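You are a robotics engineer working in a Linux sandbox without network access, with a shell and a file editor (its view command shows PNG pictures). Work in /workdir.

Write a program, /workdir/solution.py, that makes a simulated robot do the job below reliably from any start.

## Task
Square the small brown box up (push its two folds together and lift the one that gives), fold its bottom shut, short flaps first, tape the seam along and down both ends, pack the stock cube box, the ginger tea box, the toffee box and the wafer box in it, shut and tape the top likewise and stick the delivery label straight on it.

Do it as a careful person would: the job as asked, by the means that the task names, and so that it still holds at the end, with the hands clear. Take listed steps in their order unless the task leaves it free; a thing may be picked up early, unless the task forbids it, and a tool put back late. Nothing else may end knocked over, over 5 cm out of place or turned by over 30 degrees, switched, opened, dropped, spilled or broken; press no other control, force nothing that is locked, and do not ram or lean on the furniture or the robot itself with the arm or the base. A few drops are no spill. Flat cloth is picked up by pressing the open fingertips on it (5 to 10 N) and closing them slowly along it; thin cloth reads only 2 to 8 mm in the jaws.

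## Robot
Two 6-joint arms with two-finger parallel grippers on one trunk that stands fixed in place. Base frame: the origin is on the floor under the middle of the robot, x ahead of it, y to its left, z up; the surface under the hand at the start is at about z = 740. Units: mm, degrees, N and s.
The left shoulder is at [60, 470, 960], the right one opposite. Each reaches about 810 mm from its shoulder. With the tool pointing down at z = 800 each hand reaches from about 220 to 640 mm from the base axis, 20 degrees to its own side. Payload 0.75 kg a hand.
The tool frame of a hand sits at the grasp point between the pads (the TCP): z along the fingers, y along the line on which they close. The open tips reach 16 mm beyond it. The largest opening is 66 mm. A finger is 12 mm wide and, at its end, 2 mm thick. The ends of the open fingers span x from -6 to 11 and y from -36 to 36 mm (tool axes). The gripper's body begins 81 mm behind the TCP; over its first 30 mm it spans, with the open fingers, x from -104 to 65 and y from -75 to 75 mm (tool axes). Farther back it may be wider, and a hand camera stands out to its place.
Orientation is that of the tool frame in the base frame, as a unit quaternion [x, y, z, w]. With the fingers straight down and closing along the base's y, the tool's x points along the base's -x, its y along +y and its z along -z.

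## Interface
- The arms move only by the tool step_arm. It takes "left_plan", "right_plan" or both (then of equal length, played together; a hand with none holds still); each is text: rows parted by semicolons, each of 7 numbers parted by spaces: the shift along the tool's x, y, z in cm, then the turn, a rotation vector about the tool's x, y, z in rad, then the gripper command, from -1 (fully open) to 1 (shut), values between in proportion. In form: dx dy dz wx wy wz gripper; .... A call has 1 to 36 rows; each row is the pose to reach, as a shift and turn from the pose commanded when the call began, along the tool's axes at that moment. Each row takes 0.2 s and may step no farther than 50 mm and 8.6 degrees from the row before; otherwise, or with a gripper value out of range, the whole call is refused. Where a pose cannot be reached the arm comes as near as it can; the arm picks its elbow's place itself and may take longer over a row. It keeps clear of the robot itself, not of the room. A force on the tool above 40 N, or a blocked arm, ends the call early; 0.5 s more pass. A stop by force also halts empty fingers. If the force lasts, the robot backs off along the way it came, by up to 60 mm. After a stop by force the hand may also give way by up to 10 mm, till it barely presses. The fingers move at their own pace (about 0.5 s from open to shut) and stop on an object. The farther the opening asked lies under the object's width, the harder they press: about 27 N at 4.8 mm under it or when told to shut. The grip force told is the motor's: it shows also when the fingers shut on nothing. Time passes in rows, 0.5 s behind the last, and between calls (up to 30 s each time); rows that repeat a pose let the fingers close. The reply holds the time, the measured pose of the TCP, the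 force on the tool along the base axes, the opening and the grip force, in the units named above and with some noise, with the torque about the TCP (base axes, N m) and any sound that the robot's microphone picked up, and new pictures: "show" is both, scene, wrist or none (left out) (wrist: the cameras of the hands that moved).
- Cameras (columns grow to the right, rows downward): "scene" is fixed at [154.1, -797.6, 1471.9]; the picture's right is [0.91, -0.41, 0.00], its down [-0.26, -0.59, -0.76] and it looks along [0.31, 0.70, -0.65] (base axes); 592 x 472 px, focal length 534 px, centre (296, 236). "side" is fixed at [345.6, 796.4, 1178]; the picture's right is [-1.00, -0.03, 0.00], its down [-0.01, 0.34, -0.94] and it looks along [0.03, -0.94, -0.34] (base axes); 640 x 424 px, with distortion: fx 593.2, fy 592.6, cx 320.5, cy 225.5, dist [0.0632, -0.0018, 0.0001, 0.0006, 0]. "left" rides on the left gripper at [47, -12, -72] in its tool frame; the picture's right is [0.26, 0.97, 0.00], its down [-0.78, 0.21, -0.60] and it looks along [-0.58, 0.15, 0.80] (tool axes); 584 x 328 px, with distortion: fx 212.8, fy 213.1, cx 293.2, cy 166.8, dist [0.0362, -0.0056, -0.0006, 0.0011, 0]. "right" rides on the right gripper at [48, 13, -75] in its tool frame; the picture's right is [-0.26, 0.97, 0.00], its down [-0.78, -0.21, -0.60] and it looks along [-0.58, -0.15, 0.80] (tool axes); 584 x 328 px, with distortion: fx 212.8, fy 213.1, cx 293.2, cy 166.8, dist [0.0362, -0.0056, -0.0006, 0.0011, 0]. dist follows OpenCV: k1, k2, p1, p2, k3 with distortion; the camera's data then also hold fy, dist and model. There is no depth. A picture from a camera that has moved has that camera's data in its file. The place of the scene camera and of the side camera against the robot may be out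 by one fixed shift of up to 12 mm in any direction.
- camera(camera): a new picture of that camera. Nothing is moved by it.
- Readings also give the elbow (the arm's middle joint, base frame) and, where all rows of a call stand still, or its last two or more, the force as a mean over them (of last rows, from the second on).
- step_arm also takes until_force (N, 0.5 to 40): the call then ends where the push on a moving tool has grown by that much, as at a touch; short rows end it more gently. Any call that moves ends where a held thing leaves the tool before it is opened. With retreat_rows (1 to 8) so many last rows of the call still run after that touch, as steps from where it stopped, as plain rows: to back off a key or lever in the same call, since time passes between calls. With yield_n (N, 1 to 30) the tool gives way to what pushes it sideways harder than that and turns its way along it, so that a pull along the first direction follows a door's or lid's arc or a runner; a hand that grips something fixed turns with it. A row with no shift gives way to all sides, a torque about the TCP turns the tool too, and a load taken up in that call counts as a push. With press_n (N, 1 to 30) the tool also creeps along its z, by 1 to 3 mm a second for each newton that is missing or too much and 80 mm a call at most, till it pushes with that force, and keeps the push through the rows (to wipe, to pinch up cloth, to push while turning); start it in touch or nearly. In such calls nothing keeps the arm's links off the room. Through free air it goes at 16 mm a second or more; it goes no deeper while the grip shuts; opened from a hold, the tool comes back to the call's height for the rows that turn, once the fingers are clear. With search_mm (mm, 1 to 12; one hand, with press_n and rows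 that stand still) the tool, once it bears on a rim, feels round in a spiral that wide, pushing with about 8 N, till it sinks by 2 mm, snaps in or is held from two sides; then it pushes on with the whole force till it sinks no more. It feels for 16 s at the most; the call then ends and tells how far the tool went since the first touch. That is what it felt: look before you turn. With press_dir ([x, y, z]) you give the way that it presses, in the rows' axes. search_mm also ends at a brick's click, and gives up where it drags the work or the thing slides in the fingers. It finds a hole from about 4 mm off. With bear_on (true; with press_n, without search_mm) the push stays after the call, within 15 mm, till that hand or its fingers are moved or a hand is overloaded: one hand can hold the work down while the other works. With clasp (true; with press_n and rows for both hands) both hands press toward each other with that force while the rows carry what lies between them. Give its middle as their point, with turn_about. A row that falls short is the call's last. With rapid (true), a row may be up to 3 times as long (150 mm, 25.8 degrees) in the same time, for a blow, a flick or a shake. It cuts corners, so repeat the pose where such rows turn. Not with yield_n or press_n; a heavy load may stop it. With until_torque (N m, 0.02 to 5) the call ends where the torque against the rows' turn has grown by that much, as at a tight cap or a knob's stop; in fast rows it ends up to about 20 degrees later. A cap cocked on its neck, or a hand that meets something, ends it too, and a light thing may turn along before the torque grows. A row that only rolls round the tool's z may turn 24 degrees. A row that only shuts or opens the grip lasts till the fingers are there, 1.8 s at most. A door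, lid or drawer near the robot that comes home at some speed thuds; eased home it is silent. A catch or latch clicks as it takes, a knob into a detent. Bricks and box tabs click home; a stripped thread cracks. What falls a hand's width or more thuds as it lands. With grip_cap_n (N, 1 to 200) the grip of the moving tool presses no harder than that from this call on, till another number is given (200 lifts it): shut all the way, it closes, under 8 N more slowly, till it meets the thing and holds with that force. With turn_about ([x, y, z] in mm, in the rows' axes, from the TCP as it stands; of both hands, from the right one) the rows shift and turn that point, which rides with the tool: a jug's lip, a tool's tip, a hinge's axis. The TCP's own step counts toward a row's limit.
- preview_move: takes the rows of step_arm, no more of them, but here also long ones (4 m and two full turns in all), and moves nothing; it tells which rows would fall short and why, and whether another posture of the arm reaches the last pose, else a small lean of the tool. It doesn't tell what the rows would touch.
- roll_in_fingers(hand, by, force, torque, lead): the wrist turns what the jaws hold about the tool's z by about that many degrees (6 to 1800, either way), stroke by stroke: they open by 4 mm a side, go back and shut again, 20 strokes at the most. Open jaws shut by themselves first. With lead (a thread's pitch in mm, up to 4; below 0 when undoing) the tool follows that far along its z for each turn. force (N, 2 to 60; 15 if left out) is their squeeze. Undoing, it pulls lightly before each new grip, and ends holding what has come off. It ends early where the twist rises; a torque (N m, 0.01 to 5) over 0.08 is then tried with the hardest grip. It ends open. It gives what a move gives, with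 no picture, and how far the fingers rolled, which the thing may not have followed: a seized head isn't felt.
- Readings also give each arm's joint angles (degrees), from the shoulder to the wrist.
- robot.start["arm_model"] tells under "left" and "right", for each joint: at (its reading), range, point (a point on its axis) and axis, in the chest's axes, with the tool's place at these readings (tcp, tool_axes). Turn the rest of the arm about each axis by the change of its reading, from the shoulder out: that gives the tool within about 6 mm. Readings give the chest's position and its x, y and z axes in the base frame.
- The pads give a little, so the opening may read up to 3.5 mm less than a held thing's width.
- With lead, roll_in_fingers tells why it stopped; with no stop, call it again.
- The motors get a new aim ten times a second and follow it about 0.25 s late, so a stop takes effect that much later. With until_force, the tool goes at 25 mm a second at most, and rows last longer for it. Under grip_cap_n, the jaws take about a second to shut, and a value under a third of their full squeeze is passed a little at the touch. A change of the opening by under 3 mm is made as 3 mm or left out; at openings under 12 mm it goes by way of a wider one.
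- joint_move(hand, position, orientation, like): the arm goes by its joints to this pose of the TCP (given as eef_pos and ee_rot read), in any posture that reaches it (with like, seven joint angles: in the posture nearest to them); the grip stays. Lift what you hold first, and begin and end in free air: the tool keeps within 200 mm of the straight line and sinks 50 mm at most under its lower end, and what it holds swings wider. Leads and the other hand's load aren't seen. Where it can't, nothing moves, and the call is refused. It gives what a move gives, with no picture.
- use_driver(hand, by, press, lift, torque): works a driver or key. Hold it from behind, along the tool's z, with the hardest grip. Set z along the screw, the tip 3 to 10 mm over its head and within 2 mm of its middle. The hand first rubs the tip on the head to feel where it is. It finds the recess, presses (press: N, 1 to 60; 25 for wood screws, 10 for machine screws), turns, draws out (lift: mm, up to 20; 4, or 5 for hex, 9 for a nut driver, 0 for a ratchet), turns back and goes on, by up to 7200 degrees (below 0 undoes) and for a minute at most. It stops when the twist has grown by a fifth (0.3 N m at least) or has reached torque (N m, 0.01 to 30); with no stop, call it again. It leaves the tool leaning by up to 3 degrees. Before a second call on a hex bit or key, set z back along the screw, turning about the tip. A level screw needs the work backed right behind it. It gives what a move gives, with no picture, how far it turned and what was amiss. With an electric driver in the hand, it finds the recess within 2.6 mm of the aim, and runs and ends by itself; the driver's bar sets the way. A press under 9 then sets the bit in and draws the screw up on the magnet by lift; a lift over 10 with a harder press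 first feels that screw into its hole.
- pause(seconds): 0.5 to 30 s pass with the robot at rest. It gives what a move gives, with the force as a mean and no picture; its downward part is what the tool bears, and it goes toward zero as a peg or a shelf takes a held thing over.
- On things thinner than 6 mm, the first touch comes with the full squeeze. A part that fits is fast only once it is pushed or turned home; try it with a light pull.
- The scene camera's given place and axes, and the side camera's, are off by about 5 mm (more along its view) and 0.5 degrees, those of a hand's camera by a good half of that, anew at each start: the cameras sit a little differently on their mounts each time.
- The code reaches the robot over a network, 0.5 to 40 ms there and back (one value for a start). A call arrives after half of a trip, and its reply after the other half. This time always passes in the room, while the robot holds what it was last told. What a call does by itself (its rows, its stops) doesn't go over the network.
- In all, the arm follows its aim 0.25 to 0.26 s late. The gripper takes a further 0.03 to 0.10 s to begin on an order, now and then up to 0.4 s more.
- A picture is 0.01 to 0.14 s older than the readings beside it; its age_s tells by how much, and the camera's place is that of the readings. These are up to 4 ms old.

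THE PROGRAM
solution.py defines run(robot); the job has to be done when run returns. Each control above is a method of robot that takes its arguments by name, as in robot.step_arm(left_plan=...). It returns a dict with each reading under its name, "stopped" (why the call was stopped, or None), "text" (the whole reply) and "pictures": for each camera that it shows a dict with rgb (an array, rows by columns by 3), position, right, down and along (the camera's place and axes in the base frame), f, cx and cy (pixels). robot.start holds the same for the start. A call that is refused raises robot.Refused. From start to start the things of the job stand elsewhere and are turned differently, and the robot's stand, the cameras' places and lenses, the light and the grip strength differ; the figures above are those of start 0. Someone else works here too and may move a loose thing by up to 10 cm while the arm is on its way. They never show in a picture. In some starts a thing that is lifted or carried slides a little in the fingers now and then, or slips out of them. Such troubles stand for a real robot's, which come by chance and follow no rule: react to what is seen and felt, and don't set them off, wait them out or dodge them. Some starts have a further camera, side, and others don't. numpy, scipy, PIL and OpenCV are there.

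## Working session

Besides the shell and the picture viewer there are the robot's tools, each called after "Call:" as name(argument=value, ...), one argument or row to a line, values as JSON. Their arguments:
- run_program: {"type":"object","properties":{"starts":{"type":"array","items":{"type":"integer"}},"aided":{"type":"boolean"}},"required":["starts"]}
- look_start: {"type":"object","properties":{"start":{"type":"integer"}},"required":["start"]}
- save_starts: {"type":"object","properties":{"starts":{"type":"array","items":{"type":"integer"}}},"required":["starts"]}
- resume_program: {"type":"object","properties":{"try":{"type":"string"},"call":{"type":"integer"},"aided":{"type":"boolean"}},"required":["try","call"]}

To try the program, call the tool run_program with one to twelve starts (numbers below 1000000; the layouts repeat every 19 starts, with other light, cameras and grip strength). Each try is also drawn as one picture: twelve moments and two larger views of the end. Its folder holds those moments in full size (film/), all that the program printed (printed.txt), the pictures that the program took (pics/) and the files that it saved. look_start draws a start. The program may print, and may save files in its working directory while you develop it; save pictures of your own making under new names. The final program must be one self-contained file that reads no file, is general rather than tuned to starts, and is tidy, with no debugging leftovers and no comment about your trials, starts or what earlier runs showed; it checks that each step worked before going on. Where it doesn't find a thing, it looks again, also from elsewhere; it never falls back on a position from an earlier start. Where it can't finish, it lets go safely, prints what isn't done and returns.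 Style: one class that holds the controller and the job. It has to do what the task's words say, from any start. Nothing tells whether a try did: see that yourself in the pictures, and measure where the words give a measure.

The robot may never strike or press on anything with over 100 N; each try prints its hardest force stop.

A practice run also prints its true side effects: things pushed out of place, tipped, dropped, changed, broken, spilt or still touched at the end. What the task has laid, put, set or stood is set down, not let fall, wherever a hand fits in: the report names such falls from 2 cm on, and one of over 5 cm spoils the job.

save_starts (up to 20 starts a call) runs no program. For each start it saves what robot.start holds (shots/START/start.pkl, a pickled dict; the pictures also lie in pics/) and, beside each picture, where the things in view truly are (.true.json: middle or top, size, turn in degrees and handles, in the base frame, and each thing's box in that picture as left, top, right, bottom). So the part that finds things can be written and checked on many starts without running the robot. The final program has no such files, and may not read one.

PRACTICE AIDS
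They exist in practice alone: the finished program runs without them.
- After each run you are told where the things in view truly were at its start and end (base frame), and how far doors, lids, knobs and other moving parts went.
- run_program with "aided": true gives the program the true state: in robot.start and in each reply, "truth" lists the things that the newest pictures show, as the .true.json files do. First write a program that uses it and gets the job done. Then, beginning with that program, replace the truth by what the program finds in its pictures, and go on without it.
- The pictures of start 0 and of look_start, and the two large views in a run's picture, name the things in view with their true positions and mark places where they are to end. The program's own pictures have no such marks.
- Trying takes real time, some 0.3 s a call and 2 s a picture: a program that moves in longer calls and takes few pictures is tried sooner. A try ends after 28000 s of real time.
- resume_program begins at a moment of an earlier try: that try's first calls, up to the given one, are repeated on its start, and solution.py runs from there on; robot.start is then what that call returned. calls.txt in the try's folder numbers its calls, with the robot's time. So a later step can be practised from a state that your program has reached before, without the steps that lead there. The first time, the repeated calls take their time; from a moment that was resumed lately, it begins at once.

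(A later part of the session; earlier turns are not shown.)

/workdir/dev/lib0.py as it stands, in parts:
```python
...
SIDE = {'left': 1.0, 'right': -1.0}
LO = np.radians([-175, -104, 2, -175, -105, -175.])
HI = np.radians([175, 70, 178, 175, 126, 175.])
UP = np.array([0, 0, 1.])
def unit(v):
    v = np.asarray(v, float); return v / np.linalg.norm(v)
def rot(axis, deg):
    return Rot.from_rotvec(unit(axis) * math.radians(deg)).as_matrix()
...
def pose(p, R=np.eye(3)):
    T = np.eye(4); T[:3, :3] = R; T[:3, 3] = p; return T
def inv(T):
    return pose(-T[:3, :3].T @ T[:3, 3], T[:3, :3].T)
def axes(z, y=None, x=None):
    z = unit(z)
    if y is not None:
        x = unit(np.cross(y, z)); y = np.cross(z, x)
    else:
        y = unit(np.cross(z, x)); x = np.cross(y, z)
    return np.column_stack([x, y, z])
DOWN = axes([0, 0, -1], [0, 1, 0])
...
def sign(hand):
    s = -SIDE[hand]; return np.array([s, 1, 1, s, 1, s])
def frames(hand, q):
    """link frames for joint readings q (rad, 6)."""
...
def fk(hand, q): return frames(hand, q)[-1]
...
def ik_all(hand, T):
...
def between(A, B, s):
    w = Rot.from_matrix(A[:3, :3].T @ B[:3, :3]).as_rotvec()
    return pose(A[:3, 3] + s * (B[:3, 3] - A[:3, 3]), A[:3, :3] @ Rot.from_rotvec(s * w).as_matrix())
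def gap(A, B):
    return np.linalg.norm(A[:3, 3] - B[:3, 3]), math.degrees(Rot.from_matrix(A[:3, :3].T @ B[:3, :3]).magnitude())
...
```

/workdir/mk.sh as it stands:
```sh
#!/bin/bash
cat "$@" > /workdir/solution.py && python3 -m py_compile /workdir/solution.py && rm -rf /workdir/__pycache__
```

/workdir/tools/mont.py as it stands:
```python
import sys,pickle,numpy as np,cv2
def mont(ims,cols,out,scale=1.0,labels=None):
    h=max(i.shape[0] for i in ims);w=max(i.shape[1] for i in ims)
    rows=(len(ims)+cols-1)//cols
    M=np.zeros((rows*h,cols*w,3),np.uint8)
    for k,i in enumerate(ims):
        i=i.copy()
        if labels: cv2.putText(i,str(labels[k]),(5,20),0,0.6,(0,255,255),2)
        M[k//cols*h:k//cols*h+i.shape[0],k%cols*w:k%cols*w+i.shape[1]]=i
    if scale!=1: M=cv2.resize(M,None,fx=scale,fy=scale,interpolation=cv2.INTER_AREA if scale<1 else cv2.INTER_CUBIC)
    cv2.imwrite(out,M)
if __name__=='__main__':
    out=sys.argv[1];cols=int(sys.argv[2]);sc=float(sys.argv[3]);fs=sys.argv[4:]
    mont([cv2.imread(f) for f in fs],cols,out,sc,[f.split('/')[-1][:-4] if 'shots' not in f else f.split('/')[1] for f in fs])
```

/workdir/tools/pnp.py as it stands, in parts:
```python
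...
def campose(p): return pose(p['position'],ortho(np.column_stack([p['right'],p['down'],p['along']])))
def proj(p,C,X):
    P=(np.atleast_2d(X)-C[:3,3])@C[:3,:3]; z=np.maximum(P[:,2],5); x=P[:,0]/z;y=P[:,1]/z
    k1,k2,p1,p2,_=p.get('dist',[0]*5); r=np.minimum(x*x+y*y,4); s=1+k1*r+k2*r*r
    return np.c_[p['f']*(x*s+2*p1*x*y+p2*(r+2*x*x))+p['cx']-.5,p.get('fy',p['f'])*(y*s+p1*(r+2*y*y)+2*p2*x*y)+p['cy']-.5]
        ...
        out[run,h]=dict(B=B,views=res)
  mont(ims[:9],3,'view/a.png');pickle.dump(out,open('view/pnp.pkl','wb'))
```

```bash
cd /workdir && cat > dev/base1.py <<'E'

import pickle
def load(h, q):
    F = frames(h, q); ax = [F[0][:3, 2], F[1][:3, 1], F[2][:3, 1], F[3][:3, 0], F[4][:3, 1], F[5][:3, 2]]
    g = np.zeros(6)
    for l, p, w in ((1, F[2][:3, 3], 10), (2, F[4][:3, 3], 5), (5, (F[5] @ [-17, 0, -100, 1])[:3], 8.4)):
        for j in range(l + 1): g[j] -= w * ax[j] @ np.cross(p - F[j][:3, 3], UP) / 1000
    return g * sign(h)
def lag(h, q, way):
    g = load(h, q)
    sag = np.array([0, .18 + .137 * g[1], .09 * g[2], .45 * g[3], .35 * g[4], 0])
    rub = np.array([.15, .52 + .055 * g[1], .38, .13, .17, .13])
    return np.radians(sag - way * rub)
def tf(T, P): return np.asarray(P, float) @ T[:3, :3].T + T[:3, 3]
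def shifted(T, d): return pose(T[:3, 3] + d, T[:3, :3])
def back(T, d): return T @ pose([0, 0, -d])
def tip(p, R): return pose(np.asarray(p, float) - 16 * R[:, 2], R)
def about(p, axis, deg): return pose(p, rot(axis, deg)) @ pose(-np.asarray(p, float))
def jaw(mm): return 1 - mm / 33
np.set_printoptions(precision=1, suppress=True, linewidth=200)
CAL = {14: {'left': ([0.58, 0.16, -0.21, -1.47, 0.73, 0.54], [2.81, 1.14, -0.34], [3.89, 0.92, -1.22, -0.23, 0.09, 0.03]), 'right': ([-0.28, 0.34, 0.01, 0.17, 1.78, -2.11], [6.31, 3.36, 1.95], [-1.63, -2.21, 0.02, 0.01, 0.04, 0.06])},
       9: {'left': ([0.48, 0.13, -0.14, -1.39, 2.03, 1.8], [6.86, -0.15, -1.77], [3.53, -1.6, 3.56, 0, -0.32, -0.22]), 'right': ([-0.19, 0.29, -0.75, 1.05, -3.46, -3.8], [-16.41, 0.32, -0.52], [3.01, -0.58, 2.34, -0.07, -0.02, 0.01])},
       4: {'left': ([0.66, 0.52, -0.81, -1.32, -3.4, 4.07], [-10.55, -0.43, 0.76], [3.29, 0.65, -4.82, 0.2, -0.16, -0.15]), 'right': ([-0.88, -0.39, 0.38, 2.55, -0.03, -0.78], [-0.21, 0.72, 0.43], [-0.03, 0.59, 4.35, -0.21, -0.18, -0.15])}}
class Bot:
    def __init__(self, robot, start, resume=None):
        self.robot = robot; self.r = robot.start; self.log = []; self.n = 0
        self.off = {h: np.radians(CAL[start][h][0]) for h in SIDE}; self.base = {h: np.array(CAL[start][h][1]) for h in SIDE}
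        self.way = {h: np.zeros(6) for h in SIDE}; self.trim = {h: np.zeros(6) for h in SIDE}
        self.qd = {h: self.q(h) for h in SIDE}
        self.cmd = {h: fk(h, self.qd[h] - lag(h, self.qd[h], 0)) for h in SIDE}
        self.grip = {h: -1.0 for h in SIDE}
        self.truth = {}
        if resume:
            L = pickle.load(open('/workdir/runs/%s/log.pkl' % resume[0], 'rb'))
            l = [l for l in L if l['n'] == resume[1]][-1]; self.n = resume[1]
            for k in ('cmd', 'grip', 'way', 'trim', 'qd', 'truth'): setattr(self, k, dict(l[k]))
            self.r = l['state']
        self.note(robot.start, 'start')
    def note(self, r, what):
        if 'clock' in r: self.r = r
        for t in r.get('truth') or []: self.truth[t['name']] = dict(t, n=self.n)
        e = dict(n=self.n, what=what, r=dict(r), state={k: v for k, v in self.r.items() if k not in ('pictures', 'truth')})
        for k in ('cmd', 'grip', 'way', 'trim', 'qd', 'truth'): e[k] = dict(getattr(self, k))
        self.log.append(e); self.n += 1
        if r.get('stopped'): print('STOPPED', self.n - 1, r['stopped'])
        for line in r['text'].split('\n'):
            k = line.split(':')[0]
            if not (k.startswith(('left_', 'right_', 'chest', 'clock', 'taken')) or 'allow a turn' in k): print('  >', self.n - 1, line[:250])
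        return r
    def save(self): pickle.dump(self.log, open('log.pkl', 'wb'))
    def q(self, h):
        q = np.radians(np.delete(self.r[h + '_joint angles'], 2))
        return q
    def real(self, h, q): return shifted(fk(h, q + self.off[h]), self.base[h])
    def at(self, h): return self.real(h, self.q(h))
    def aim(self, h): return self.real(h, self.qd[h])
    def solve(self, h, T, near=None):
        c = [q - self.off[h] for q in ik_all(h, shifted(T, -self.base[h]))]
        c = [q for q in c if (q > LO + .02).all() and (q < HI - .02).all()]
        if not c: raise ValueError('out of reach %s %s %s' % (h, T[:3, 3], np.degrees(ik_all(h, T))))
        return c[0] if near is None else min(c, key=lambda q: np.abs(q - near).sum())
    def drive(self, h, q):
        self.way[h] = np.clip(self.way[h] + np.degrees(q - self.qd[h]) / .1, -1, 1); self.qd[h] = q
        return fk(h, q - lag(h, q, self.way[h]) + self.trim[h])
    def jump(self, h, T, near=None):
        self.trim[h] = np.zeros(6)
        q = self.solve(h, T, near); C = self.drive(h, q)
        r = self.robot.joint_move(hand=h, position=C[:3, 3].tolist(), orientation=Rot.from_matrix(C[:3, :3]).as_quat().tolist(), like=np.insert(np.degrees(q), 2, 0).tolist())
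        self.cmd[h] = C
        return self.note(r, 'jump')
    def rows(self, paths, grips=None, **kw):
        n = len(next(iter(paths.values())))
        for a in range(0, n, 36):
            args = {}
            for h, P in paths.items():
                out = []; C0 = self.cmd[h]
                for k, q in enumerate(P[a:a + 36]):
                    self.cmd[h] = self.drive(h, q); D = inv(C0) @ self.cmd[h]
                    if grips and h in grips: self.grip[h] = grips[h] if np.isscalar(grips[h]) else grips[h][a + k]
                    out.append(' '.join('%.5f' % v for v in [*D[:3, 3] / 10, *Rot.from_matrix(D[:3, :3]).as_rotvec(), self.grip[h]]))
                args[h + '_plan'] = ';'.join(out)
            r = self.note(self.robot.step_arm(**args, **kw), 'rows')
            if r['stopped']: break
        return r
    def move(self, left=None, right=None, mm=24, deg=5, grips=None, hold=0, **kw):
        way = {h: ([T] if isinstance(T, np.ndarray) else list(T)) for h, T in (('left', left), ('right', right)) if T is not None}
        P = {h: [self.qd[h]] for h in way}; at = {h: self.aim(h) for h in way}
        for k in range(len(next(iter(way.values())))):
            n = max(max(math.ceil(gap(at[h], way[h][k])[0] / mm), math.ceil(gap(at[h], way[h][k])[1] / deg), 1) for h in way)
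            for h in way:
                for i in range(n): P[h].append(self.solve(h, between(at[h], way[h][k], (i + 1) / n), P[h][-1]))
                at[h] = way[h][k]
        return self.rows({h: P[h][1:] + P[h][-1:] * hold for h in way}, grips, **kw)
    def settle(self, *hands):
        for h in hands:
            e = self.qd[h] - self.q(h)
            self.trim[h] = self.trim[h] + np.where(e * self.way[h] > 0, e, 0)
        return self.rows({h: [self.qd[h]] for h in hands})
    def jaws(self, h, mm, **kw):
        return self.rows({h: [self.qd[h]] * 2}, {h: jaw(mm)}, **kw)
    def snap(self, cam, name=None):
        r = self.note(self.robot.camera(camera=cam), 'cam'); self.log[-1]['name'] = name
        p = r['pictures'][cam]
        cv2.imwrite('%03d_%s.png' % (self.n - 1, name or cam), p['rgb'][:, :, ::-1])
        return p
    def tell(self, tag, hands='lr', things=()):
        s = '%d %s t=%.0f' % (self.n - 1, tag, self.r['clock'])
        for h in SIDE:
            if h[0] in hands: s += ' | %s %s e%s F%s w%.1f' % (h[0].upper(), self.at(h)[:3, 3].round().astype(int), self.at(h)[:3, 3] - self.aim(h)[:3, 3], np.round(self.r[h + '_contact_force']).astype(int), self.r[h + '_width'])
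        ang = {''.join(w[0] for w in n.split()[3:]): t['now'] for n, t in sorted(self.truth.items()) if 'now' in t and t['n'] == self.n - 1}
        s += ' | ' + ' '.join('%s %d' % a for a in ang.items() if a[1] != 0)
        for n in things:
            t = self.truth.get(n)
            if t and t['n'] == self.n - 1: s += ' | %s %s y%d t%d %s' % (n[:5], np.array(t['centre'], int), t['yaw'], t['tilt'], np.array(t.get('handles', []), int).ravel())
        print(' '.join(s.split()))
BOX = 'small brown box'; GUN = 'red tape gun'
E
cat > exp/e3.py <<'E'
def run(robot):
    b = Bot(robot, 4)
    try:
        p=robot.start['pictures']['side']
        c=p['position']+450*p['along']
        b.jump('right', pose([350,-600,1000],DOWN))
        a0=math.degrees(math.atan2(p['along'][1],p['along'][0]))+90
        T=pose(c+[0,0,-50],rot(UP,a0)@DOWN)
        for w in (66,0):
            for a in (0,-90,-45):
                b.jump('left',about(T[:3,3],UP,a)@T); b.jaws('left',w); b.tell('j'); b.snap('side')
        b.jump('left',pose([350,250,900],DOWN)); b.tell('j')
        for d in ([0,0,20],[0,0,-20],[0,0,-5],[0,0,3],[0,0,3],[50,0,0],[-50,0,0],[0,-100,0],[0,100,0],[0,0,150],[0,0,-150]):
            b.move(left=shifted(b.aim('left'),d),right=shifted(b.aim('right'),d)); b.tell(str(d))
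        b.settle('left','right'); b.tell('s')
    finally: b.save()
E
./mk.sh dev/lib0.py dev/base1.py exp/e3.py
```

```text
(no output)
```

Call:
run_program(
  starts=[4],
  aided=true,
)

```text
start 4: the program ran to its end; ended at 33 s after 32 calls; force stops 0; side effects: none; picture: runs/005_start4/film.png
truly, at the start (base frame, mm): small brown box middle [401.0, -155.0, 742.0], turned -88.0 degrees; stock cube box middle [257.0, 144.0, 755.0], turned -22.0 degrees; small brown box inside top [356.0, -157.0, 818.0], turned -88.0 degrees; ginger tea box middle [259.0, 260.0, 760.0], turned 14.0 degrees; toffee box middle [431.0, 62.0, 756.0], turned 32.0 degrees; wafer box middle [412.0, 204.0, 759.0], turned -18.0 degrees; delivery label middle [546.0, 127.0, 815.0], turned -71.0 degrees; small brown box left wall middle [399.0, -120.0, 748.0], turned to 2.0 degrees (shut 90.0, open 0.0); small brown box left bottom flap middle [315.0, -124.0, 748.0], turned to 0.0 degrees (shut 90.0, open 0.0); small brown box front bottom flap middle [312.0, -159.0, 742.0], turned to 0.0 degrees (shut 90.0, open 0.0); small brown box left top flap middle [484.0, -117.0, 748.0], turned to 0.0 degrees (shut 90.0, open 0.0); small brown box front top flap middle [490.0, -152.0, 742.0], turned to 0.0 degrees (shut 90.0, open 0.0); small brown box back wall middle [407.0, -305.0, 751.0], turned to 178.0 degrees (shut 90.0, open 0.0); small brown box back bottom flap middle [318.0, -309.0, 751.0], turned to 0.0 degrees (shut 90.0, open 0.0); small brown box back top flap middle [496.0, -302.0, 751.0], turned to 0.0 degrees (shut 90.0, open 0.0); label feeder middle [570.0, 135.0, 777.0], turned -71.0 degrees
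truly, at the end (base frame, mm): small brown box middle [401.0, -155.0, 742.0], turned -88.0 degrees; stock cube box middle [257.0, 144.0, 755.0], turned -22.0 degrees; small brown box inside top [356.0, -157.0, 818.0], turned -88.0 degrees; ginger tea box middle [259.0, 260.0, 760.0], turned 14.0 degrees; toffee box middle [431.0, 62.0, 756.0], turned 32.0 degrees; wafer box middle [412.0, 204.0, 759.0], turned -18.0 degrees; delivery label middle [546.0, 127.0, 815.0], turned -71.0 degrees; red tape gun middle [417.0, -492.0, 769.0], turned 0.0 degrees; label feeder middle [570.0, 135.0, 777.0], turned -71.0 degrees; small brown box right bottom flap middle [323.0, -344.0, 744.0], turned to -0.0 degrees (shut 90.0, open 0.0); small brown box right wall middle [408.0, -340.0, 744.0], turned to 2.0 degrees (shut 90.0, open 0.0); small brown box back bottom flap middle [318.0, -309.0, 751.0], turned to 0.0 degrees (shut 90.0, open 0.0); small brown box back wall middle [407.0, -305.0, 751.0], turned to 178.0 degrees (shut 90.0, open 0.0); small brown box left wall middle [399.0, -120.0, 748.0], turned to 2.0 degrees (shut 90.0, open 0.0); small brown box left bottom flap middle [315.0, -124.0, 748.0], turned to 0.0 degrees (shut 90.0, open 0.0); small brown box back top flap middle [496.0, -302.0, 751.0], turned to 0.0 degrees (shut 90.0, open 0.0)
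truly, parts that move: small brown box left wall turns from 90 (shut) to 0 (open) degrees: 2 at the start, 2 to 2 on the way, 2 at the end; small brown box left bottom flap turns from 90 (shut) to 0 (open) degrees: 0 at the start, 0 to 0 on the way, 0 at the end; small brown box front bottom flap turns from 90 (shut) to 0 (open) degrees: 0 at the start, 0 to 0 on the way, 0 at the end; small brown box left top flap turns from 90 (shut) to 0 (open) degrees: 0 at the start, 0 to 0 on the way, 0 at the end; small brown box front top flap turns from 90 (shut) to 0 (open) degrees: 0 at the start, 0 to 0 on the way, 0 at the end; small brown box back wall turns from 90 (shut) to 0 (open) degrees: 178 at the start, 178 to 178 on the way, 178 at the end; small brown box back bottom flap turns from 90 (shut) to 0 (open) degrees: 0 at the start, 0 to 0 on the way, 0 at the end; small brown box back top flap turns from 90 (shut) to 0 (open) degrees: 0 at the start, 0 to 0 on the way, 0 at the end
j t=4 | L [323 403 925] e[-0.3 0.3 0.3] F[4 0 0] w65.9 | R [ 351 -600 1000] e[ 0.8 -0.3 -0.5] F[ 4 -1 1] w65.9 | bw 178
6 j t=7 | L [323 403 925] e[-0.4 0.5 0.4] F[ 3 -1 0] w65.9 | R [ 351 -600 1000] e[ 0.8 -0.3 -0.5] F[ 5 -1 0] w65.9 | bw 178
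9 j t=10 | L [323 403 925] e[-0.6 0.5 0.4] F[ 2 -1 -1] w65.9 | R [ 351 -600 1000] e[ 0.8 -0.3 -0.5] F[ 5 -1 2] w65.9 | bw 178
12 j t=12 | L [323 403 925] e[-0.6 0.5 0.4] F[2 0 0] w0.0 | R [ 351 -600 1000] e[ 0.8 -0.3 -0.5] F[ 4 -2 1] w65.9 | bw 178
15 j t=15 | L [323 404 925] e[-0.6 0.7 0.4] F[ 3 -2 0] w0.0 | R [ 351 -600 1000] e[ 0.8 -0.3 -0.5] F[ 5 -2 1] w65.9 | bw 178
18 j t=17 | L [323 404 925] e[-0.6 0.7 0.4] F[ 3 -1 0] w0.0 | R [ 351 -600 1000] e[ 0.8 -0.3 -0.5] F[ 4 -1 2] w65.9 | bw 178
20 j t=19 | L [349 251 900] e[-0.6 0.9 0.3] F[-2 2 0] w0.0 | R [ 351 -600 1000] e[ 0.8 -0.3 -0.5] F[ 4 -2 1] w65.9 | bw 178 lw 2
21 [0, 0, 20] t=20 | L [350 250 919] e[-0.2 -0.3 -1.2] F[-1 1 -2] w0.0 | R [ 350 -602 1018] e[ 0.1 -1.8 -1.8] F[ 0 0 -3] w65.9 | bw 178 lw 2
22 [0, 0, -20] t=20 | L [351 248 901] e[ 1.2 -2.4 0.9] F[1 0 2] w0.0 | R [ 350 -602 1002] e[-0. -1.7 2.2] F[1 0 2] w65.9 | bw 178 lw 2
23 [0, 0, -5] t=21 | L [352 247 896] e[ 1.7 -2.8 1. ] F[1 0 1] w0.0 | R [ 350 -602 998] e[-0.2 -1.7 2.5] F[1 0 2] w65.9 | bw 178 lw 2
24 [0, 0, 3] t=22 | L [351 247 897] e[ 0.9 -2.6 -1.1] F[ 1 -1 -2] w0.0 | R [ 350 -601 998] e[ 0. -1.4 0.5] F[-1 0 -3] w65.9 | bw 178 lw 2
25 [0, 0, 3] t=22 | L [350 249 899] e[-0.3 -1.4 -1.5] F[-1 0 -2] w0.0 | R [ 350 -601 1002] e[ 0. -1.4 0.6] F[ 0 0 -3] w65.9 | bw 178 lw 2
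26 [50, 0, 0] t=24 | L [399 250 901] e[-0.6 -0. 0.1] F[-4 2 0] w0.0 | R [ 399 -602 1002] e[-0.5 -1.8 0.9] F[-3 1 -2] w65.9 | bw 178 lw 2
27 [-50, 0, 0] t=25 | L [350 249 903] e[-0.3 -0.6 2. ] F[ 3 -3 -1] w0.0 | R [ 350 -601 1002] e[ 0.2 -1.5 0.5] F[ 5 -1 1] w65.9 | bw 178 lw 2
28 [0, -100, 0] t=26 | L [349 151 900] e[-1. 1.3 -0.6] F[-3 3 0] w0.0 | R [ 351 -701 1001] e[ 1. -1. -0.3] F[-4 2 -1] w65.9 | lw 2
29 [0, 100, 0] t=28 | L [350 252 902] e[0. 2.4 1.5] F[ 4 -3 0] w0.0 | R [ 350 -601 1001] e[-0.2 -0.7 0.1] F[ 4 -2 0] w65.9 | bw 178 lw 2
30 [0, 0, 150] t=30 | L [ 350 251 1052] e[-0.3 1.4 1. ] F[ 0 0 -3] w0.0 | R [ 347 -599 1151] e[-2.5 1.2 -0.4] F[-4 1 -4] w65.9 |
31 [0, 0, -150] t=32 | L [350 251 901] e[ 0.3 0.6 -0.4] F[-1 0 1] w0.0 | R [ 351 -600 1003] e[ 1.3 -0.1 2.1] F[ 0 -1 3] w65.9 | bw 178 lw 2
32 s t=33 | L [350 251 898] e[-0.2 1.4 -2.7] F[ 1 -1 1] w0.0 | R [ 350 -600 998] e[ 0.1 0.4 -2.5] F[0 0 2] w65.9 | bw 178 lw 2
```

```bash
cd /workdir && cat > tools/grip.py <<'E'
import sys; sys.path.insert(0,'tools')
from pnp import *
exec(open('dev/base1.py').read())
L=pickle.load(open('runs/005_start4/log.pkl','rb'));ims=[]
V=[l for l in L if l['what']=='cam']
for k,l in enumerate(V):
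    if k%3==2 or k==3: continue
    p=l['r']['pictures']['side'];q=np.radians(np.delete(l['state']['left_joint angles'],2)+np.array(CAL[4]['left'][0]));T=shifted(fk('left',q),CAL[4]['left'][1])
    s=2.4;a,z=np.meshgrid(np.arange(-120,100,1/s),np.arange(-240,30,1/s));P=np.zeros(a.shape+(3,));P[...,k%3]=a;P[...,2]=z
    u=proj(p,campose(p),tf(T,P.reshape(-1,3))).reshape(a.shape+(2,)).astype(np.float32)
    im=cv2.remap((255*(p['rgb'][:,:,::-1]/255.)**.6).astype(np.uint8),u[...,0],u[...,1],cv2.INTER_CUBIC)
    for g in range(-240,101,20):
        x=int((g+120)*s);y=int((g+240)*s)
        im[::4,x:x+1 if x>=0 else x]=(0,255,0);im[y:y+1,::4]=(0,255,0)
        cv2.putText(im,str(g),(x-10,im.shape[0]-4),0,.4,(0,0,255));cv2.putText(im,str(g),(0,y+4),0,.4,(0,0,255))
    ims.append(im)
mont(ims,3,'view/a.png')
E
python3 tools/grip.py
```

```text
(no output)
```

View /workdir/view/a.png

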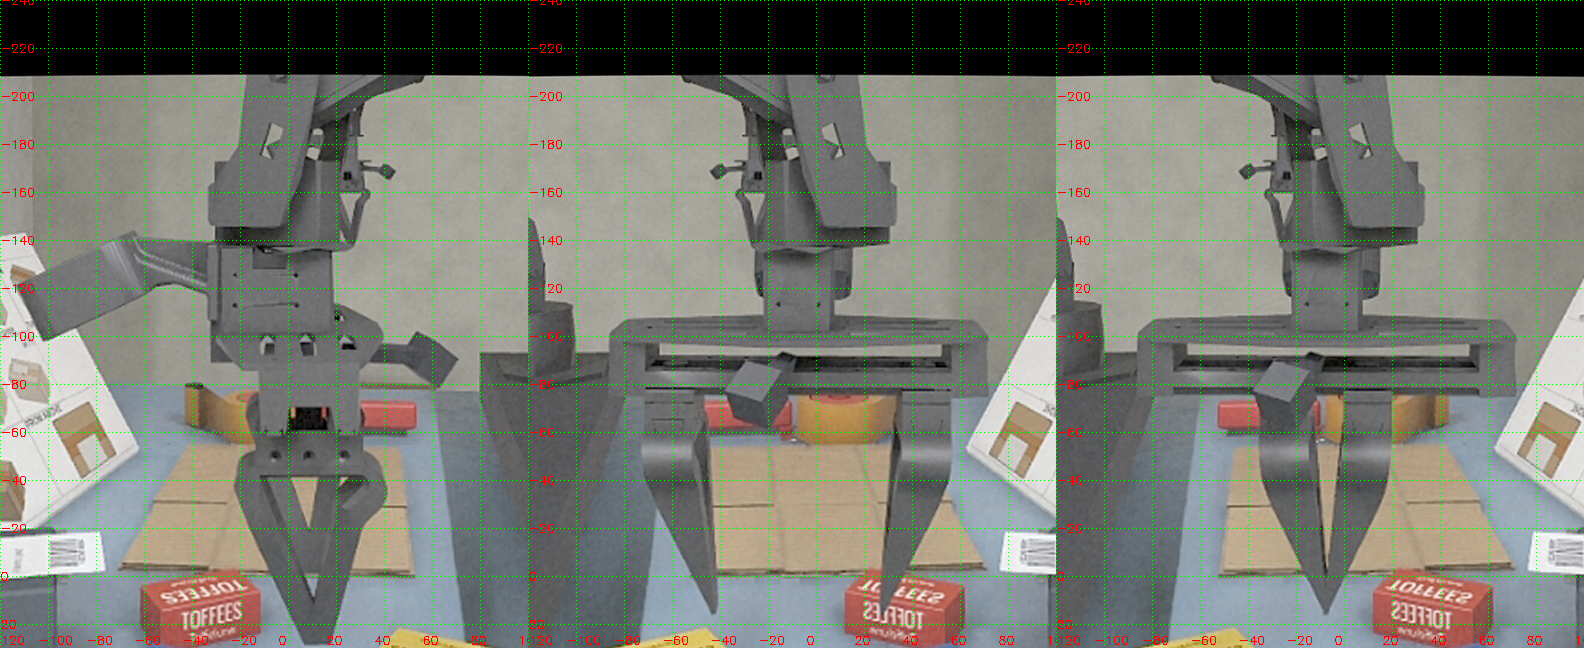

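```bash
cd /workdir && cat >> dev/base1.py <<'E'
def lean(d, deg):
    """tool z: down, leaning by deg so that it points toward the horizontal direction d."""
    a = math.radians(deg); return unit(d) * math.sin(a) - UP * math.cos(a)
E
cat > exp/e4.py <<'E'
def run(robot):
    b = Bot(robot, 14)
    B = pose([390, 35, 740], rot(UP, -90)); X, Y = B[:3, 0], B[:3, 1]
    try:
        RL = lambda t: axes(lean(X, t), x=-X - UP)
        RR = lambda t: axes(lean(-X, t), x=-Y)
        b.jump('left', tip(tf(B, [-15, 0, 80]), RL(25)))
        lowtip = lambda p, t: shifted(tip(tf(B, p), RR(t)), 33 * RR(t)[:, 1])
        print(RR(50))
        b.jump('right', lowtip([382, 0, 80], 40))
        b.move(tip(tf(B, [-15, 0, 5]), RL(25)), lowtip([382, 0, 2], 40), mm=12); b.snap('scene'); b.tell('down')
        for x in (372, 366, 360, 355):
            b.move(tip(tf(B, [-6, 0, 5]), RL(25)), lowtip([x, 0, 2], 40), mm=4); b.tell('push')
        b.snap('scene'); b.snap('right'); b.snap('left'); b.snap('side')
        for a in (10, 20, 30, 45, 60, 75, 90, 100):
            s, c = math.sin(math.radians(a)), math.cos(math.radians(a))
            dx = a * .5
            b.move(tip(tf(B, [-6 + dx, 0, 5 + a / 50]), RL(25 + a / 5)), lowtip([dx + 220 + 132 * c, 0, 2 + 132 * s], 40 + a / 5), mm=8, show='scene'); b.tell('arc %d' % a, things=[BOX])
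        b.snap('side')
        for a in (90, 80, 70, 60):
            s, c = math.sin(math.radians(a)), math.cos(math.radians(a))
            b.move(None, lowtip([dx + 220 + 132 * c, 0, 2 + 132 * s], 60), mm=8); b.tell('arc %d' % a, things=[BOX])
        for k in range(3):
            b.note(robot.pause(seconds=5), 'pause'); b.tell('wait', '', things=[BOX])
        b.snap('scene')
    finally: b.save()
E
./mk.sh dev/lib0.py dev/base1.py exp/e4.py
```

```text
(no output)
```

Call:
run_program(
  starts=[14],
  aided=true,
)

```text
start 14: the program ran to its end; ended at 42 s after 29 calls; force stops 1, the hardest at 45 N; side effects: order carton right is still touched; picture: runs/006_start14/film.png
truly, at the start (base frame, mm): small brown box middle [390.0, -75.0, 742.0], turned -90.0 degrees; stock cube box middle [315.0, 94.0, 755.0], turned -118.0 degrees; small brown box inside top [345.0, -75.0, 818.0], turned -90.0 degrees; ginger tea box middle [398.0, 232.0, 760.0], turned 8.0 degrees; toffee box middle [455.0, 147.0, 756.0], turned -86.0 degrees; wafer box middle [436.0, 321.0, 759.0], turned 7.0 degrees; delivery label middle [545.0, 180.0, 815.0], turned -90.0 degrees; label feeder middle [571.0, 180.0, 777.0], turned -90.0 degrees; small brown box left bottom flap middle [305.0, -40.0, 748.0], turned to 0.0 degrees (shut 90.0, open 0.0); small brown box front bottom flap middle [301.0, -75.0, 742.0], turned to 0.0 degrees (shut 90.0, open 0.0); small brown box left wall middle [390.0, -40.0, 748.0], turned to 2.0 degrees (shut 90.0, open 0.0); small brown box back bottom flap middle [301.0, -225.0, 751.0], turned to 0.0 degrees (shut 90.0, open 0.0); small brown box back wall middle [390.0, -225.0, 751.0], turned to 178.0 degrees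 (shut 90.0, open 0.0); small brown box right bottom flap middle [305.0, -260.0, 744.0], turned to -0.0 degrees (shut 90.0, open 0.0); small brown box left top flap middle [475.0, -40.0, 748.0], turned to 0.0 degrees (shut 90.0, open 0.0); small brown box front top flap middle [479.0, -75.0, 742.0], turned to 0.0 degrees (shut 90.0, open 0.0)
truly, at the end (base frame, mm): small brown box middle [400.0, -121.0, 781.0], turned -90.0 degrees; stock cube box middle [315.0, 94.0, 755.0], turned -118.0 degrees; small brown box inside top [355.0, -94.0, 852.0], turned -90.0 degrees; ginger tea box middle [398.0, 232.0, 760.0], turned 8.0 degrees; toffee box middle [455.0, 147.0, 756.0], turned -86.0 degrees; wafer box middle [436.0, 321.0, 759.0], turned 7.0 degrees; delivery label middle [545.0, 180.0, 815.0], turned -90.0 degrees; small brown box right wall middle [400.0, -293.0, 849.0], turned to 2.0 degrees (shut 90.0, open 0.0); small brown box back wall middle [400.0, -258.0, 842.0], turned to 178.0 degrees (shut 90.0, open 0.0); small brown box right bottom flap middle [315.0, -293.0, 849.0], turned to -0.0 degrees (shut 90.0, open 0.0); small brown box left wall middle [400.0, -86.0, 774.0], turned to 2.0 degrees (shut 90.0, open 0.0); small brown box right top flap middle [485.0, -293.0, 849.0], turned to -0.0 degrees (shut 90.0, open 0.0); small brown box back bottom flap middle [311.0, -258.0, 842.0], turned to 0.0 degrees (shut 90.0, open 0.0); small brown box left top flap middle [485.0, -86.0, 774.0], turned to 0.0 degrees (shut 90.0, open 0.0); small brown box back top flap middle [489.0, -258.0, 842.0], turned to 0.0 degrees (shut 90.0, open 0.0); small brown box left bottom flap middle [315.0, -86.0, 774.0], turned to 0.0 degrees (shut 90.0, open 0.0)
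truly, parts that move: small brown box left bottom flap turns from 90 (shut) to 0 (open) degrees: 0 at the start, 0 to 0 on the way, 0 at the end; small brown box front bottom flap turns from 90 (shut) to 0 (open) degrees: 0 at the start, 0 to 0 on the way, 0 at the end; small brown box left wall turns from 90 (shut) to 0 (open) degrees: 2 at the start, 2 to 2 on the way, 2 at the end; small brown box back bottom flap turns from 90 (shut) to 0 (open) degrees: 0 at the start, 0 to 0 on the way, 0 at the end; small brown box back wall turns from 90 (shut) to 0 (open) degrees: 178 at the start, 178 to 178 on the way, 178 at the end; small brown box right bottom flap turns from 90 (shut) to 0 (open) degrees: -0 at the start, -0 to -0 on the way, -0 at the end; small brown box left top flap turns from 90 (shut) to 0 (open) degrees: 0 at the start, 0 to 0 on the way, 0 at the end; small brown box front top flap turns from 90 (shut) to 0 (open) degrees: 0 at the start, 0 to 0 on the way, 0 at the end
5.9 | bw 178 lw 2 rw 2 | small [390 -83 765] y-90 t11 []
16 arc 45 t=15 | L [391 29 759] e[0.5 1.6 0.3] F[2 0 0] w65.9 | R [ 390 -293 871] e[-0.2 -1.4 -0.1] F[ 0 -1 -3] w65.9 | bw 178 lw 2 rw 2 | small [389 -89 778] y-90 t17 []
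17 arc 60 t=16 | L [391 21 761] e[1.5 0.6 2.1] F[1 0 1] w65.9 | R [ 389 -275 890] e[-0.5 -1.4 -2.2] F[ 0 0 -4] w65.9 | bw 178 lw 2 rw 2 | small [390 -91 783] y-89 t22 []
18 arc 75 t=18 | L [392 14 761] e[1.7 0.3 2.4] F[1 2 4] w65.9 | R [ 389 -251 905] e[-1.1 0. -1. ] F[ 0 -2 -3] w65.9 | bw 178 lw 2 rw 2 | small [390 -96 790] y-89 t26 []
19 arc 90 t=19 | L [397 14 760] e[7. 6.7 2. ] F[-5 15 11] w65.9 | R [ 394 -239 909] e[ 4. -13. -1.5] F[ -5 -21 9] w65.9 | bw 178 lw 2 rw 2 | small [395 -95 793] y-89 t28 []
STOPPED 20 stopped in row 3 (right hand): the force on the tool passed its limit at 45 N (the readings are from after the stop); the commanded pose is now the measured one
  > 20 stops so far: 1, the hardest at 45 N
  > 20 stopped in row 3 (right hand): the force on the tool passed its limit at 45 N (the readings are from after the stop); the commanded pose is now the measured one
20 arc 100 t=20 | L [404 17 761] e[13.9 14.9 2.4] F[1 2 5] w65.9 | R [ 400 -239 905] e[ 9.7 -29.5 -3.4] F[ 2 -2 0] w65.9 | bw 178 lw 2 rw 2 | small [401 -93 791] y-90 t27 []
  > 22 stops so far: 1, the hardest at 45 N
22 arc 90 t=22 | L [403 17 761] e[13.2 14.3 3.1] F[1 1 5] w65.9 | R [ 397 -260 911] e[ 6.6 -28.1 0.1] F[ 4 1 -3] w65.9 | bw 178 lw 2 rw 2 | small [401 -94 790] y-90 t26 []
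  > 23 stops so far: 1, the hardest at 45 N
23 arc 80 t=23 | L [403 17 761] e[12.5 14.3 2.6] F[0 0 1] w65.9 | R [ 396 -285 910] e[ 5.7 -29.8 1.6] F[ 4 0 -3] w65.9 | bw 178 lw 2 rw 2 | small [ 401 -103 787] y-90 t25 []
  > 24 stops so far: 1, the hardest at 45 N
24 arc 70 t=24 | L [403 17 761] e[12.5 14.3 2.6] F[0 0 1] w65.9 | R [ 395 -307 907] e[ 4.8 -29.7 4. ] F[1 1 0] w65.9 | bw 178 lw 2 rw 2 | small [ 400 -114 785] y-90 t23 []
  > 25 stops so far: 1, the hardest at 45 N
25 arc 60 t=25 | L [403 17 761] e[12.5 14.3 2.6] F[0 0 0] w65.9 | R [ 394 -328 898] e[ 3.7 -29.4 5.5] F[1 1 2] w65.9 | bw 178 lw 2 rw 2 | small [ 400 -121 781] y-90 t21 []
  > 26 stops so far: 1, the hardest at 45 N
26 wait t=31 | bw 178 lw 2 rw 2 | small [ 400 -121 781] y-90 t21 []
  > 27 stops so far: 1, the hardest at 45 N
27 wait t=36 | bw 178 lw 2 rw 2 | small [ 400 -121 781] y-90 t21 []
  > 28 stops so far: 1, the hardest at 45 N
28 wait t=42 | bw 178 lw 2 rw 2 | small [ 400 -121 781] y-90 t21 []
```

```bash
cd /workdir && head -9 runs/006_start14/printed.txt; python3 tools/mont.py view/a.png 3 1 runs/006_start14/0{09,10,11,12,21,29}_*.png
```

```text
[[-1.  -0.  -0. ]
 [-0.   0.6  0.8]
 [ 0.   0.8 -0.6]]
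4 down t=6 | L [391 55 763] e[ 1.1 -1.5 3.7] F[1 0 2] w65.9 | R [ 393 -331 782] e[3.2 0.6 6.3] F[-7 0 17] w65.9 | bw 178 lw 2 rw 2
5 push t=7 | L [390 48 760] e[ 0. -0. 0.1] F[-3 4 1] w65.9 | R [ 391 -322 776] e[ 1.2 -0.1 0.1] F[-1 0 2] w65.9 | bw 178 lw 2 rw 2
6 push t=8 | L [390 48 760] e[ 0. -0. 0.1] F[-3 4 2] w65.9 | R [ 390 -316 775] e[ 0.4 -0. -0. ] F[-2 -2 2] w65.9 | bw 178 lw 2 rw 2
7 push t=9 | L [390 48 760] e[ 0.1 0.1 -0. ] F[-3 5 1] w65.9 | R [ 392 -312 775] e[ 1.5 -2.3 -0.1] F[-3 -4 5] w65.9 | bw 178 lw 2 rw 2
8 push t=10 | L [390 48 760] e[ 0.1 0.1 -0. ] F[-4 5 2] w65.9 | R [ 392 -312 775] e[ 1.9 -7.1 -0.3] F[ -4 -12 13] w65.9 | bw 178 lw 2 rw 2
13 arc 10 t=11 | L [391 46 759] e[ 1.1 2.9 -0.9] F[1 2 2] w65.9 | R [ 391 -310 796] e[ 1.1 -3.8 -2.4] F[ 3 -1 -4] w65.9 | bw 178 lw 2 rw 2 | small [391 -75 749] y-90 t4 []
```

View /workdir/view/a.png

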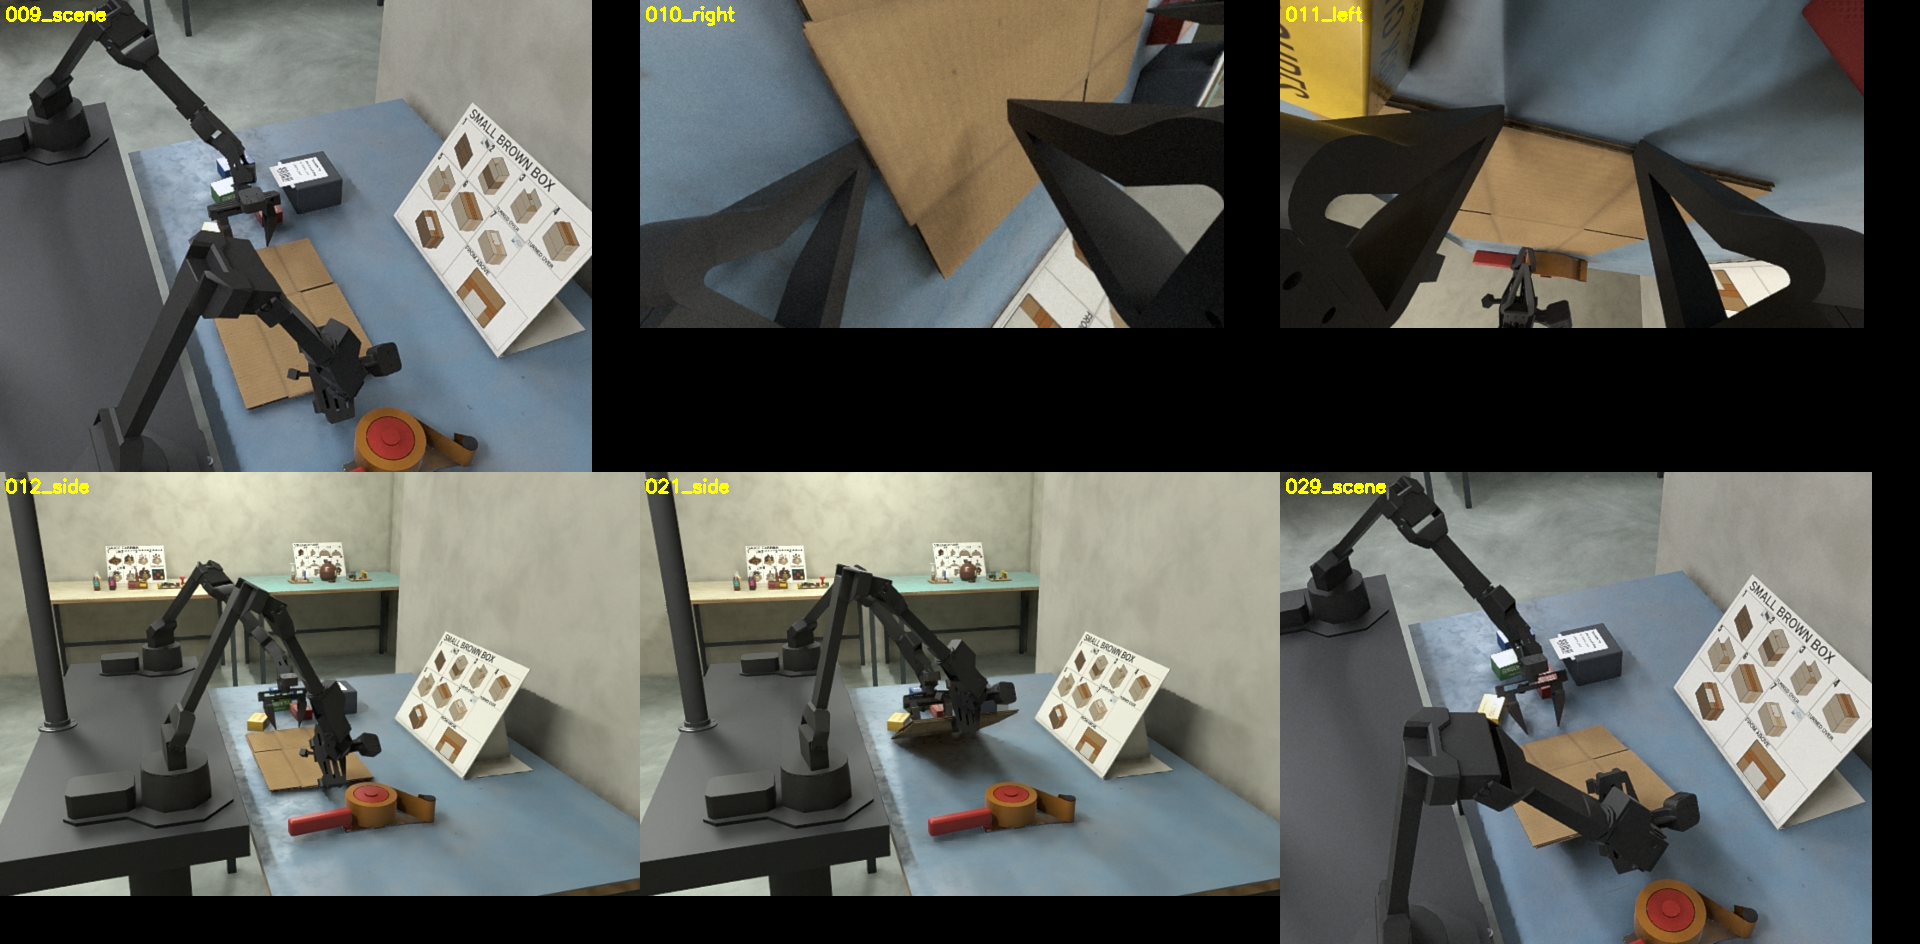

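```bash
cd /workdir && python3 - <<'E'
s=open('dev/base1.py').read()
s=s.replace("""        if r.get('stopped'): print('STOPPED', self.n - 1, r['stopped'])
""","")
s=s.replace("'taken'))","'taken', 'stops so far'))")
s=s.replace("""        if 'clock' in r: self.r = r
""","""        if 'clock' in r: self.r = r
        if r.get('stopped') and 'now the measured' in r['stopped'] and what != 'start':
            for h in self.moving:
                self.cmd[h] = fk(h, self.q(h)); self.qd[h] = self.q(h); self.way[h] = np.zeros(6); self.trim[h] = np.zeros(6)
""")
s=s.replace("            args = {}\n","            args = {}; self.moving = list(paths)\n")
s=s.replace("""for a in ang.items() if a[1] != 0)""","""for a in ang.items() if a[1] != 0 and (a[0] not in ('bw', 'rw') or 'lw' not in ang))""")
open('dev/base1.py','w').write(s)
E
cat > exp/e4.py <<'E'
def run(robot):
    b = Bot(robot, 14)
    B = pose([390, 35, 740], rot(UP, -90)); X, Y = B[:3, 0], B[:3, 1]
    try:
        L = lambda x, z, t: tip(tf(B, [x, 0, z]), axes(lean(X, t), x=-X - UP))
        R = lambda x, z, t: tip(tf(B, [x, 0, z]), axes(lean(-X, t), x=X - UP))
        b.jump('left', L(-15, 80, 22)); b.jump('right', R(385, 80, 10))
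        b.move(L(-12, 6, 22), R(382, 6, 10), mm=12); b.snap('scene'); b.tell('down')
        for z in (3, 0):
            b.move(L(-12, z, 22), R(382, z, 10), mm=12); b.tell('down')
        b.move(L(-10, 2, 22), R(380, 5, 10), mm=12)
        for x in (0, 3, 6, 9):
            b.move(L(-3 + x, 2, 22), R(373 - x, 5, 10), mm=2); b.tell('push')
        b.note(robot.pause(seconds=3), 'pause'); b.tell('wait')
        for a in (5, 10, 15, 20, 30):
            s, c = math.sin(math.radians(a)), math.cos(math.radians(a))
            b.move(None, R(214 + 150 * c, 150 * s, 10), mm=3); b.tell('arc %d' % a, things=[BOX])
            if b.r['stopped']: break
        b.snap('scene')
    finally: b.save()
E
./mk.sh dev/lib0.py dev/base1.py exp/e4.py
```

```text
(no output)
```

Call:
run_program(
  starts=[14],
  aided=true,
)

```text
start 14: the program ran to its end; ended at 25 s after 18 calls; force stops 0; side effects: order carton right is still touched; order carton back is still touched; order carton left is still touched; picture: runs/007_start14/film.png
truly, at the start (base frame, mm): small brown box middle [390.0, -75.0, 742.0], turned -90.0 degrees; stock cube box middle [315.0, 94.0, 755.0], turned -118.0 degrees; small brown box inside top [345.0, -75.0, 818.0], turned -90.0 degrees; ginger tea box middle [398.0, 232.0, 760.0], turned 8.0 degrees; toffee box middle [455.0, 147.0, 756.0], turned -86.0 degrees; wafer box middle [436.0, 321.0, 759.0], turned 7.0 degrees; delivery label middle [545.0, 180.0, 815.0], turned -90.0 degrees; label feeder middle [571.0, 180.0, 777.0], turned -90.0 degrees; small brown box left bottom flap middle [305.0, -40.0, 748.0], turned to 0.0 degrees (shut 90.0, open 0.0); small brown box front bottom flap middle [301.0, -75.0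, 742.0], turned to 0.0 degrees (shut 90.0, open 0.0); small brown box left wall middle [390.0, -40.0, 748.0], turned to 2.0 degrees (shut 90.0, open 0.0); small brown box back bottom flap middle [301.0, -225.0, 751.0], turned to 0.0 degrees (shut 90.0, open 0.0); small brown box back wall middle [390.0, -225.0, 751.0], turned to 178.0 degrees (shut 90.0, open 0.0); small brown box right bottom flap middle [305.0, -260.0, 744.0], turned to -0.0 degrees (shut 90.0, open 0.0); small brown box left top flap middle [475.0, -40.0, 748.0], turned to 0.0 degrees (shut 90.0, open 0.0); small brown box front top flap middle [479.0, -75.0, 742.0], turned to 0.0 degrees (shut 90.0, open 0.0)
truly, at the end (base frame, mm): small brown box middle [391.0, -78.0, 742.0], turned -90.0 degrees; stock cube box middle [315.0, 94.0, 755.0], turned -118.0 degrees; small brown box inside top [346.0, -78.0, 819.0], turned -90.0 degrees; ginger tea box middle [398.0, 232.0, 760.0], turned 8.0 degrees; toffee box middle [455.0, 147.0, 756.0], turned -86.0 degrees; wafer box middle [436.0, 321.0, 759.0], turned 7.0 degrees; delivery label middle [545.0, 180.0, 815.0], turned -90.0 degrees; small brown box left wall middle [391.0, -34.0, 781.0], turned to 28.1 degrees (shut 90.0, open 0.0); small brown box right wall middle [390.0, -256.0, 777.0], turned to 28.1 degrees (shut 90.0, open 0.0); small brown box left top flap middle [476.0, -34.0, 781.0], turned to 0.0 degrees (shut 90.0, open 0.0); small brown box back wall middle [390.0, -211.0, 816.0], turned to 151.9 degrees (shut 90.0, open 0.0); small brown box left bottom flap middle [306.0, -33.0, 781.0], turned to 0.0 degrees (shut 90.0, open 0.0); small brown box right top flap middle [475.0, -256.0, 777.0], turned to -0.0 degrees (shut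 90.0, open 0.0); small brown box right bottom flap middle [305.0, -255.0, 777.0], turned to -0.0 degrees (shut 90.0, open 0.0); small brown box back top flap middle [479.0, -211.0, 816.0], turned to 0.0 degrees (shut 90.0, open 0.0); small brown box back bottom flap middle [301.0, -210.0, 816.0], turned to 0.0 degrees (shut 90.0, open 0.0)
truly, parts that move: small brown box left bottom flap turns from 90 (shut) to 0 (open) degrees: 0 at the start, 0 to 0 on the way, 0 at the end; small brown box front bottom flap turns from 90 (shut) to 0 (open) degrees: 0 at the start, 0 to 0 on the way, 0 at the end; small brown box left wall turns from 90 (shut) to 0 (open) degrees: 2 at the start, 2 to 28.1 on the way, 28.1 at the end; small brown box back bottom flap turns from 90 (shut) to 0 (open) degrees: 0 at the start, 0 to 0 on the way, 0 at the end; small brown box back wall turns from 90 (shut) to 0 (open) degrees: 178 at the start, 151.9 to 178 on the way, 151.9 at the end; small brown box right bottom flap turns from 90 (shut) to 0 (open) degrees: -0 at the start, -0 to -0 on the way, -0 at the end; small brown box left top flap turns from 90 (shut) to 0 (open) degrees: 0 at the start, 0 to 0 on the way, 0 at the end; small brown box front top flap turns from 90 (shut) to 0 (open) degrees: 0 at the start, 0 to 0 on the way, 0 at the end
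4 down t=6 | L [389 54 762] e[-0.6 0.8 1.5] F[-2 4 2] w65.9 | R [ 389 -350 761] e[-1.4 -0.6 -1. ] F[ 0 -1 1] w65.9 | lw 2
5 down t=7 | L [390 53 759] e[-0.3 -0.1 1.4] F[-2 3 2] w65.9 | R [ 388 -350 758] e[-1.9 -0. -0.9] F[0 0 2] w65.9 | lw 2
6 down t=8 | L [389 53 758] e[-1.3 -0.5 3.5] F[-4 6 7] w65.9 | R [ 388 -350 757] e[-1.9 0. 1.5] F[-2 -2 9] w65.9 | lw 2
8 push t=10 | L [391 44 759] e[ 0.8 -0.3 1.9] F[-3 4 3] w65.9 | R [ 389 -341 760] e[-1.4 -0.1 -0.8] F[-3 -1 1] w65.9 | lw 2
9 push t=11 | L [392 42 759] e[1.6 1. 2. ] F[-4 8 4] w65.9 | R [ 391 -340 761] e[ 1.3 -2.6 -0.1] F[-3 -5 1] w65.9 | lw 2
10 push t=12 | L [392 42 758] e[2.2 3.7 1.5] F[-7 13 8] w65.9 | R [ 392 -340 761] e[ 1.8 -5.4 0.2] F[-4 -8 3] w65.9 | lw 2
11 push t=13 | L [393 42 758] e[2.8 6.8 1. ] F[-8 15 8] w65.9 | R [ 392 -340 761] e[ 2. -8.3 0.3] F[ -4 -11 5] w65.9 | lw 2
12 wait t=17 | L [393 42 758] e[2.8 6.8 1. ] F[-7 15 7] w65.9 | R [ 392 -340 761] e[ 2. -8.3 0.3] F[ -3 -11 4] w65.9 | lw 2
13 arc 5 t=18 | L [393 42 758] e[2.8 6.8 1. ] F[-7 15 8] w65.9 | R [ 390 -340 765] e[ 0.3 -9. -3.3] F[ 0 -11 -2] w65.9 | lw 2 | small [391 -78 742] y-90 t0 []
14 arc 10 t=19 | L [393 42 758] e[2.8 6.8 1. ] F[-7 14 8] w65.9 | R [ 390 -339 780] e[-0.4 -9.4 -1.6] F[ -1 -12 -3] w65.9 | lw 7 | small [391 -78 743] y-90 t0 []
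15 arc 15 t=21 | L [393 42 758] e[2.8 6.8 1. ] F[-7 16 8] w65.9 | R [ 390 -337 791] e[ -0. -10.2 -3.3] F[ 0 -10 -4] w65.9 | lw 11 | small [391 -78 743] y-90 t0 []
16 arc 20 t=22 | L [393 42 758] e[2.8 6.8 1. ] F[-7 15 8] w65.9 | R [ 392 -333 805] e[ 1.5 -10.6 -2.5] F[ -1 -11 -2] w65.9 | lw 17 | small [391 -78 742] y-90 t0 []
17 arc 30 t=25 | L [393 42 758] e[2.9 6.9 0.9] F[-8 15 8] w65.9 | R [ 393 -323 829] e[ 3.1 -11.5 -1.7] F[ 0 -13 0] w65.9 | lw 28 | small [391 -78 742] y-90 t0 []
```

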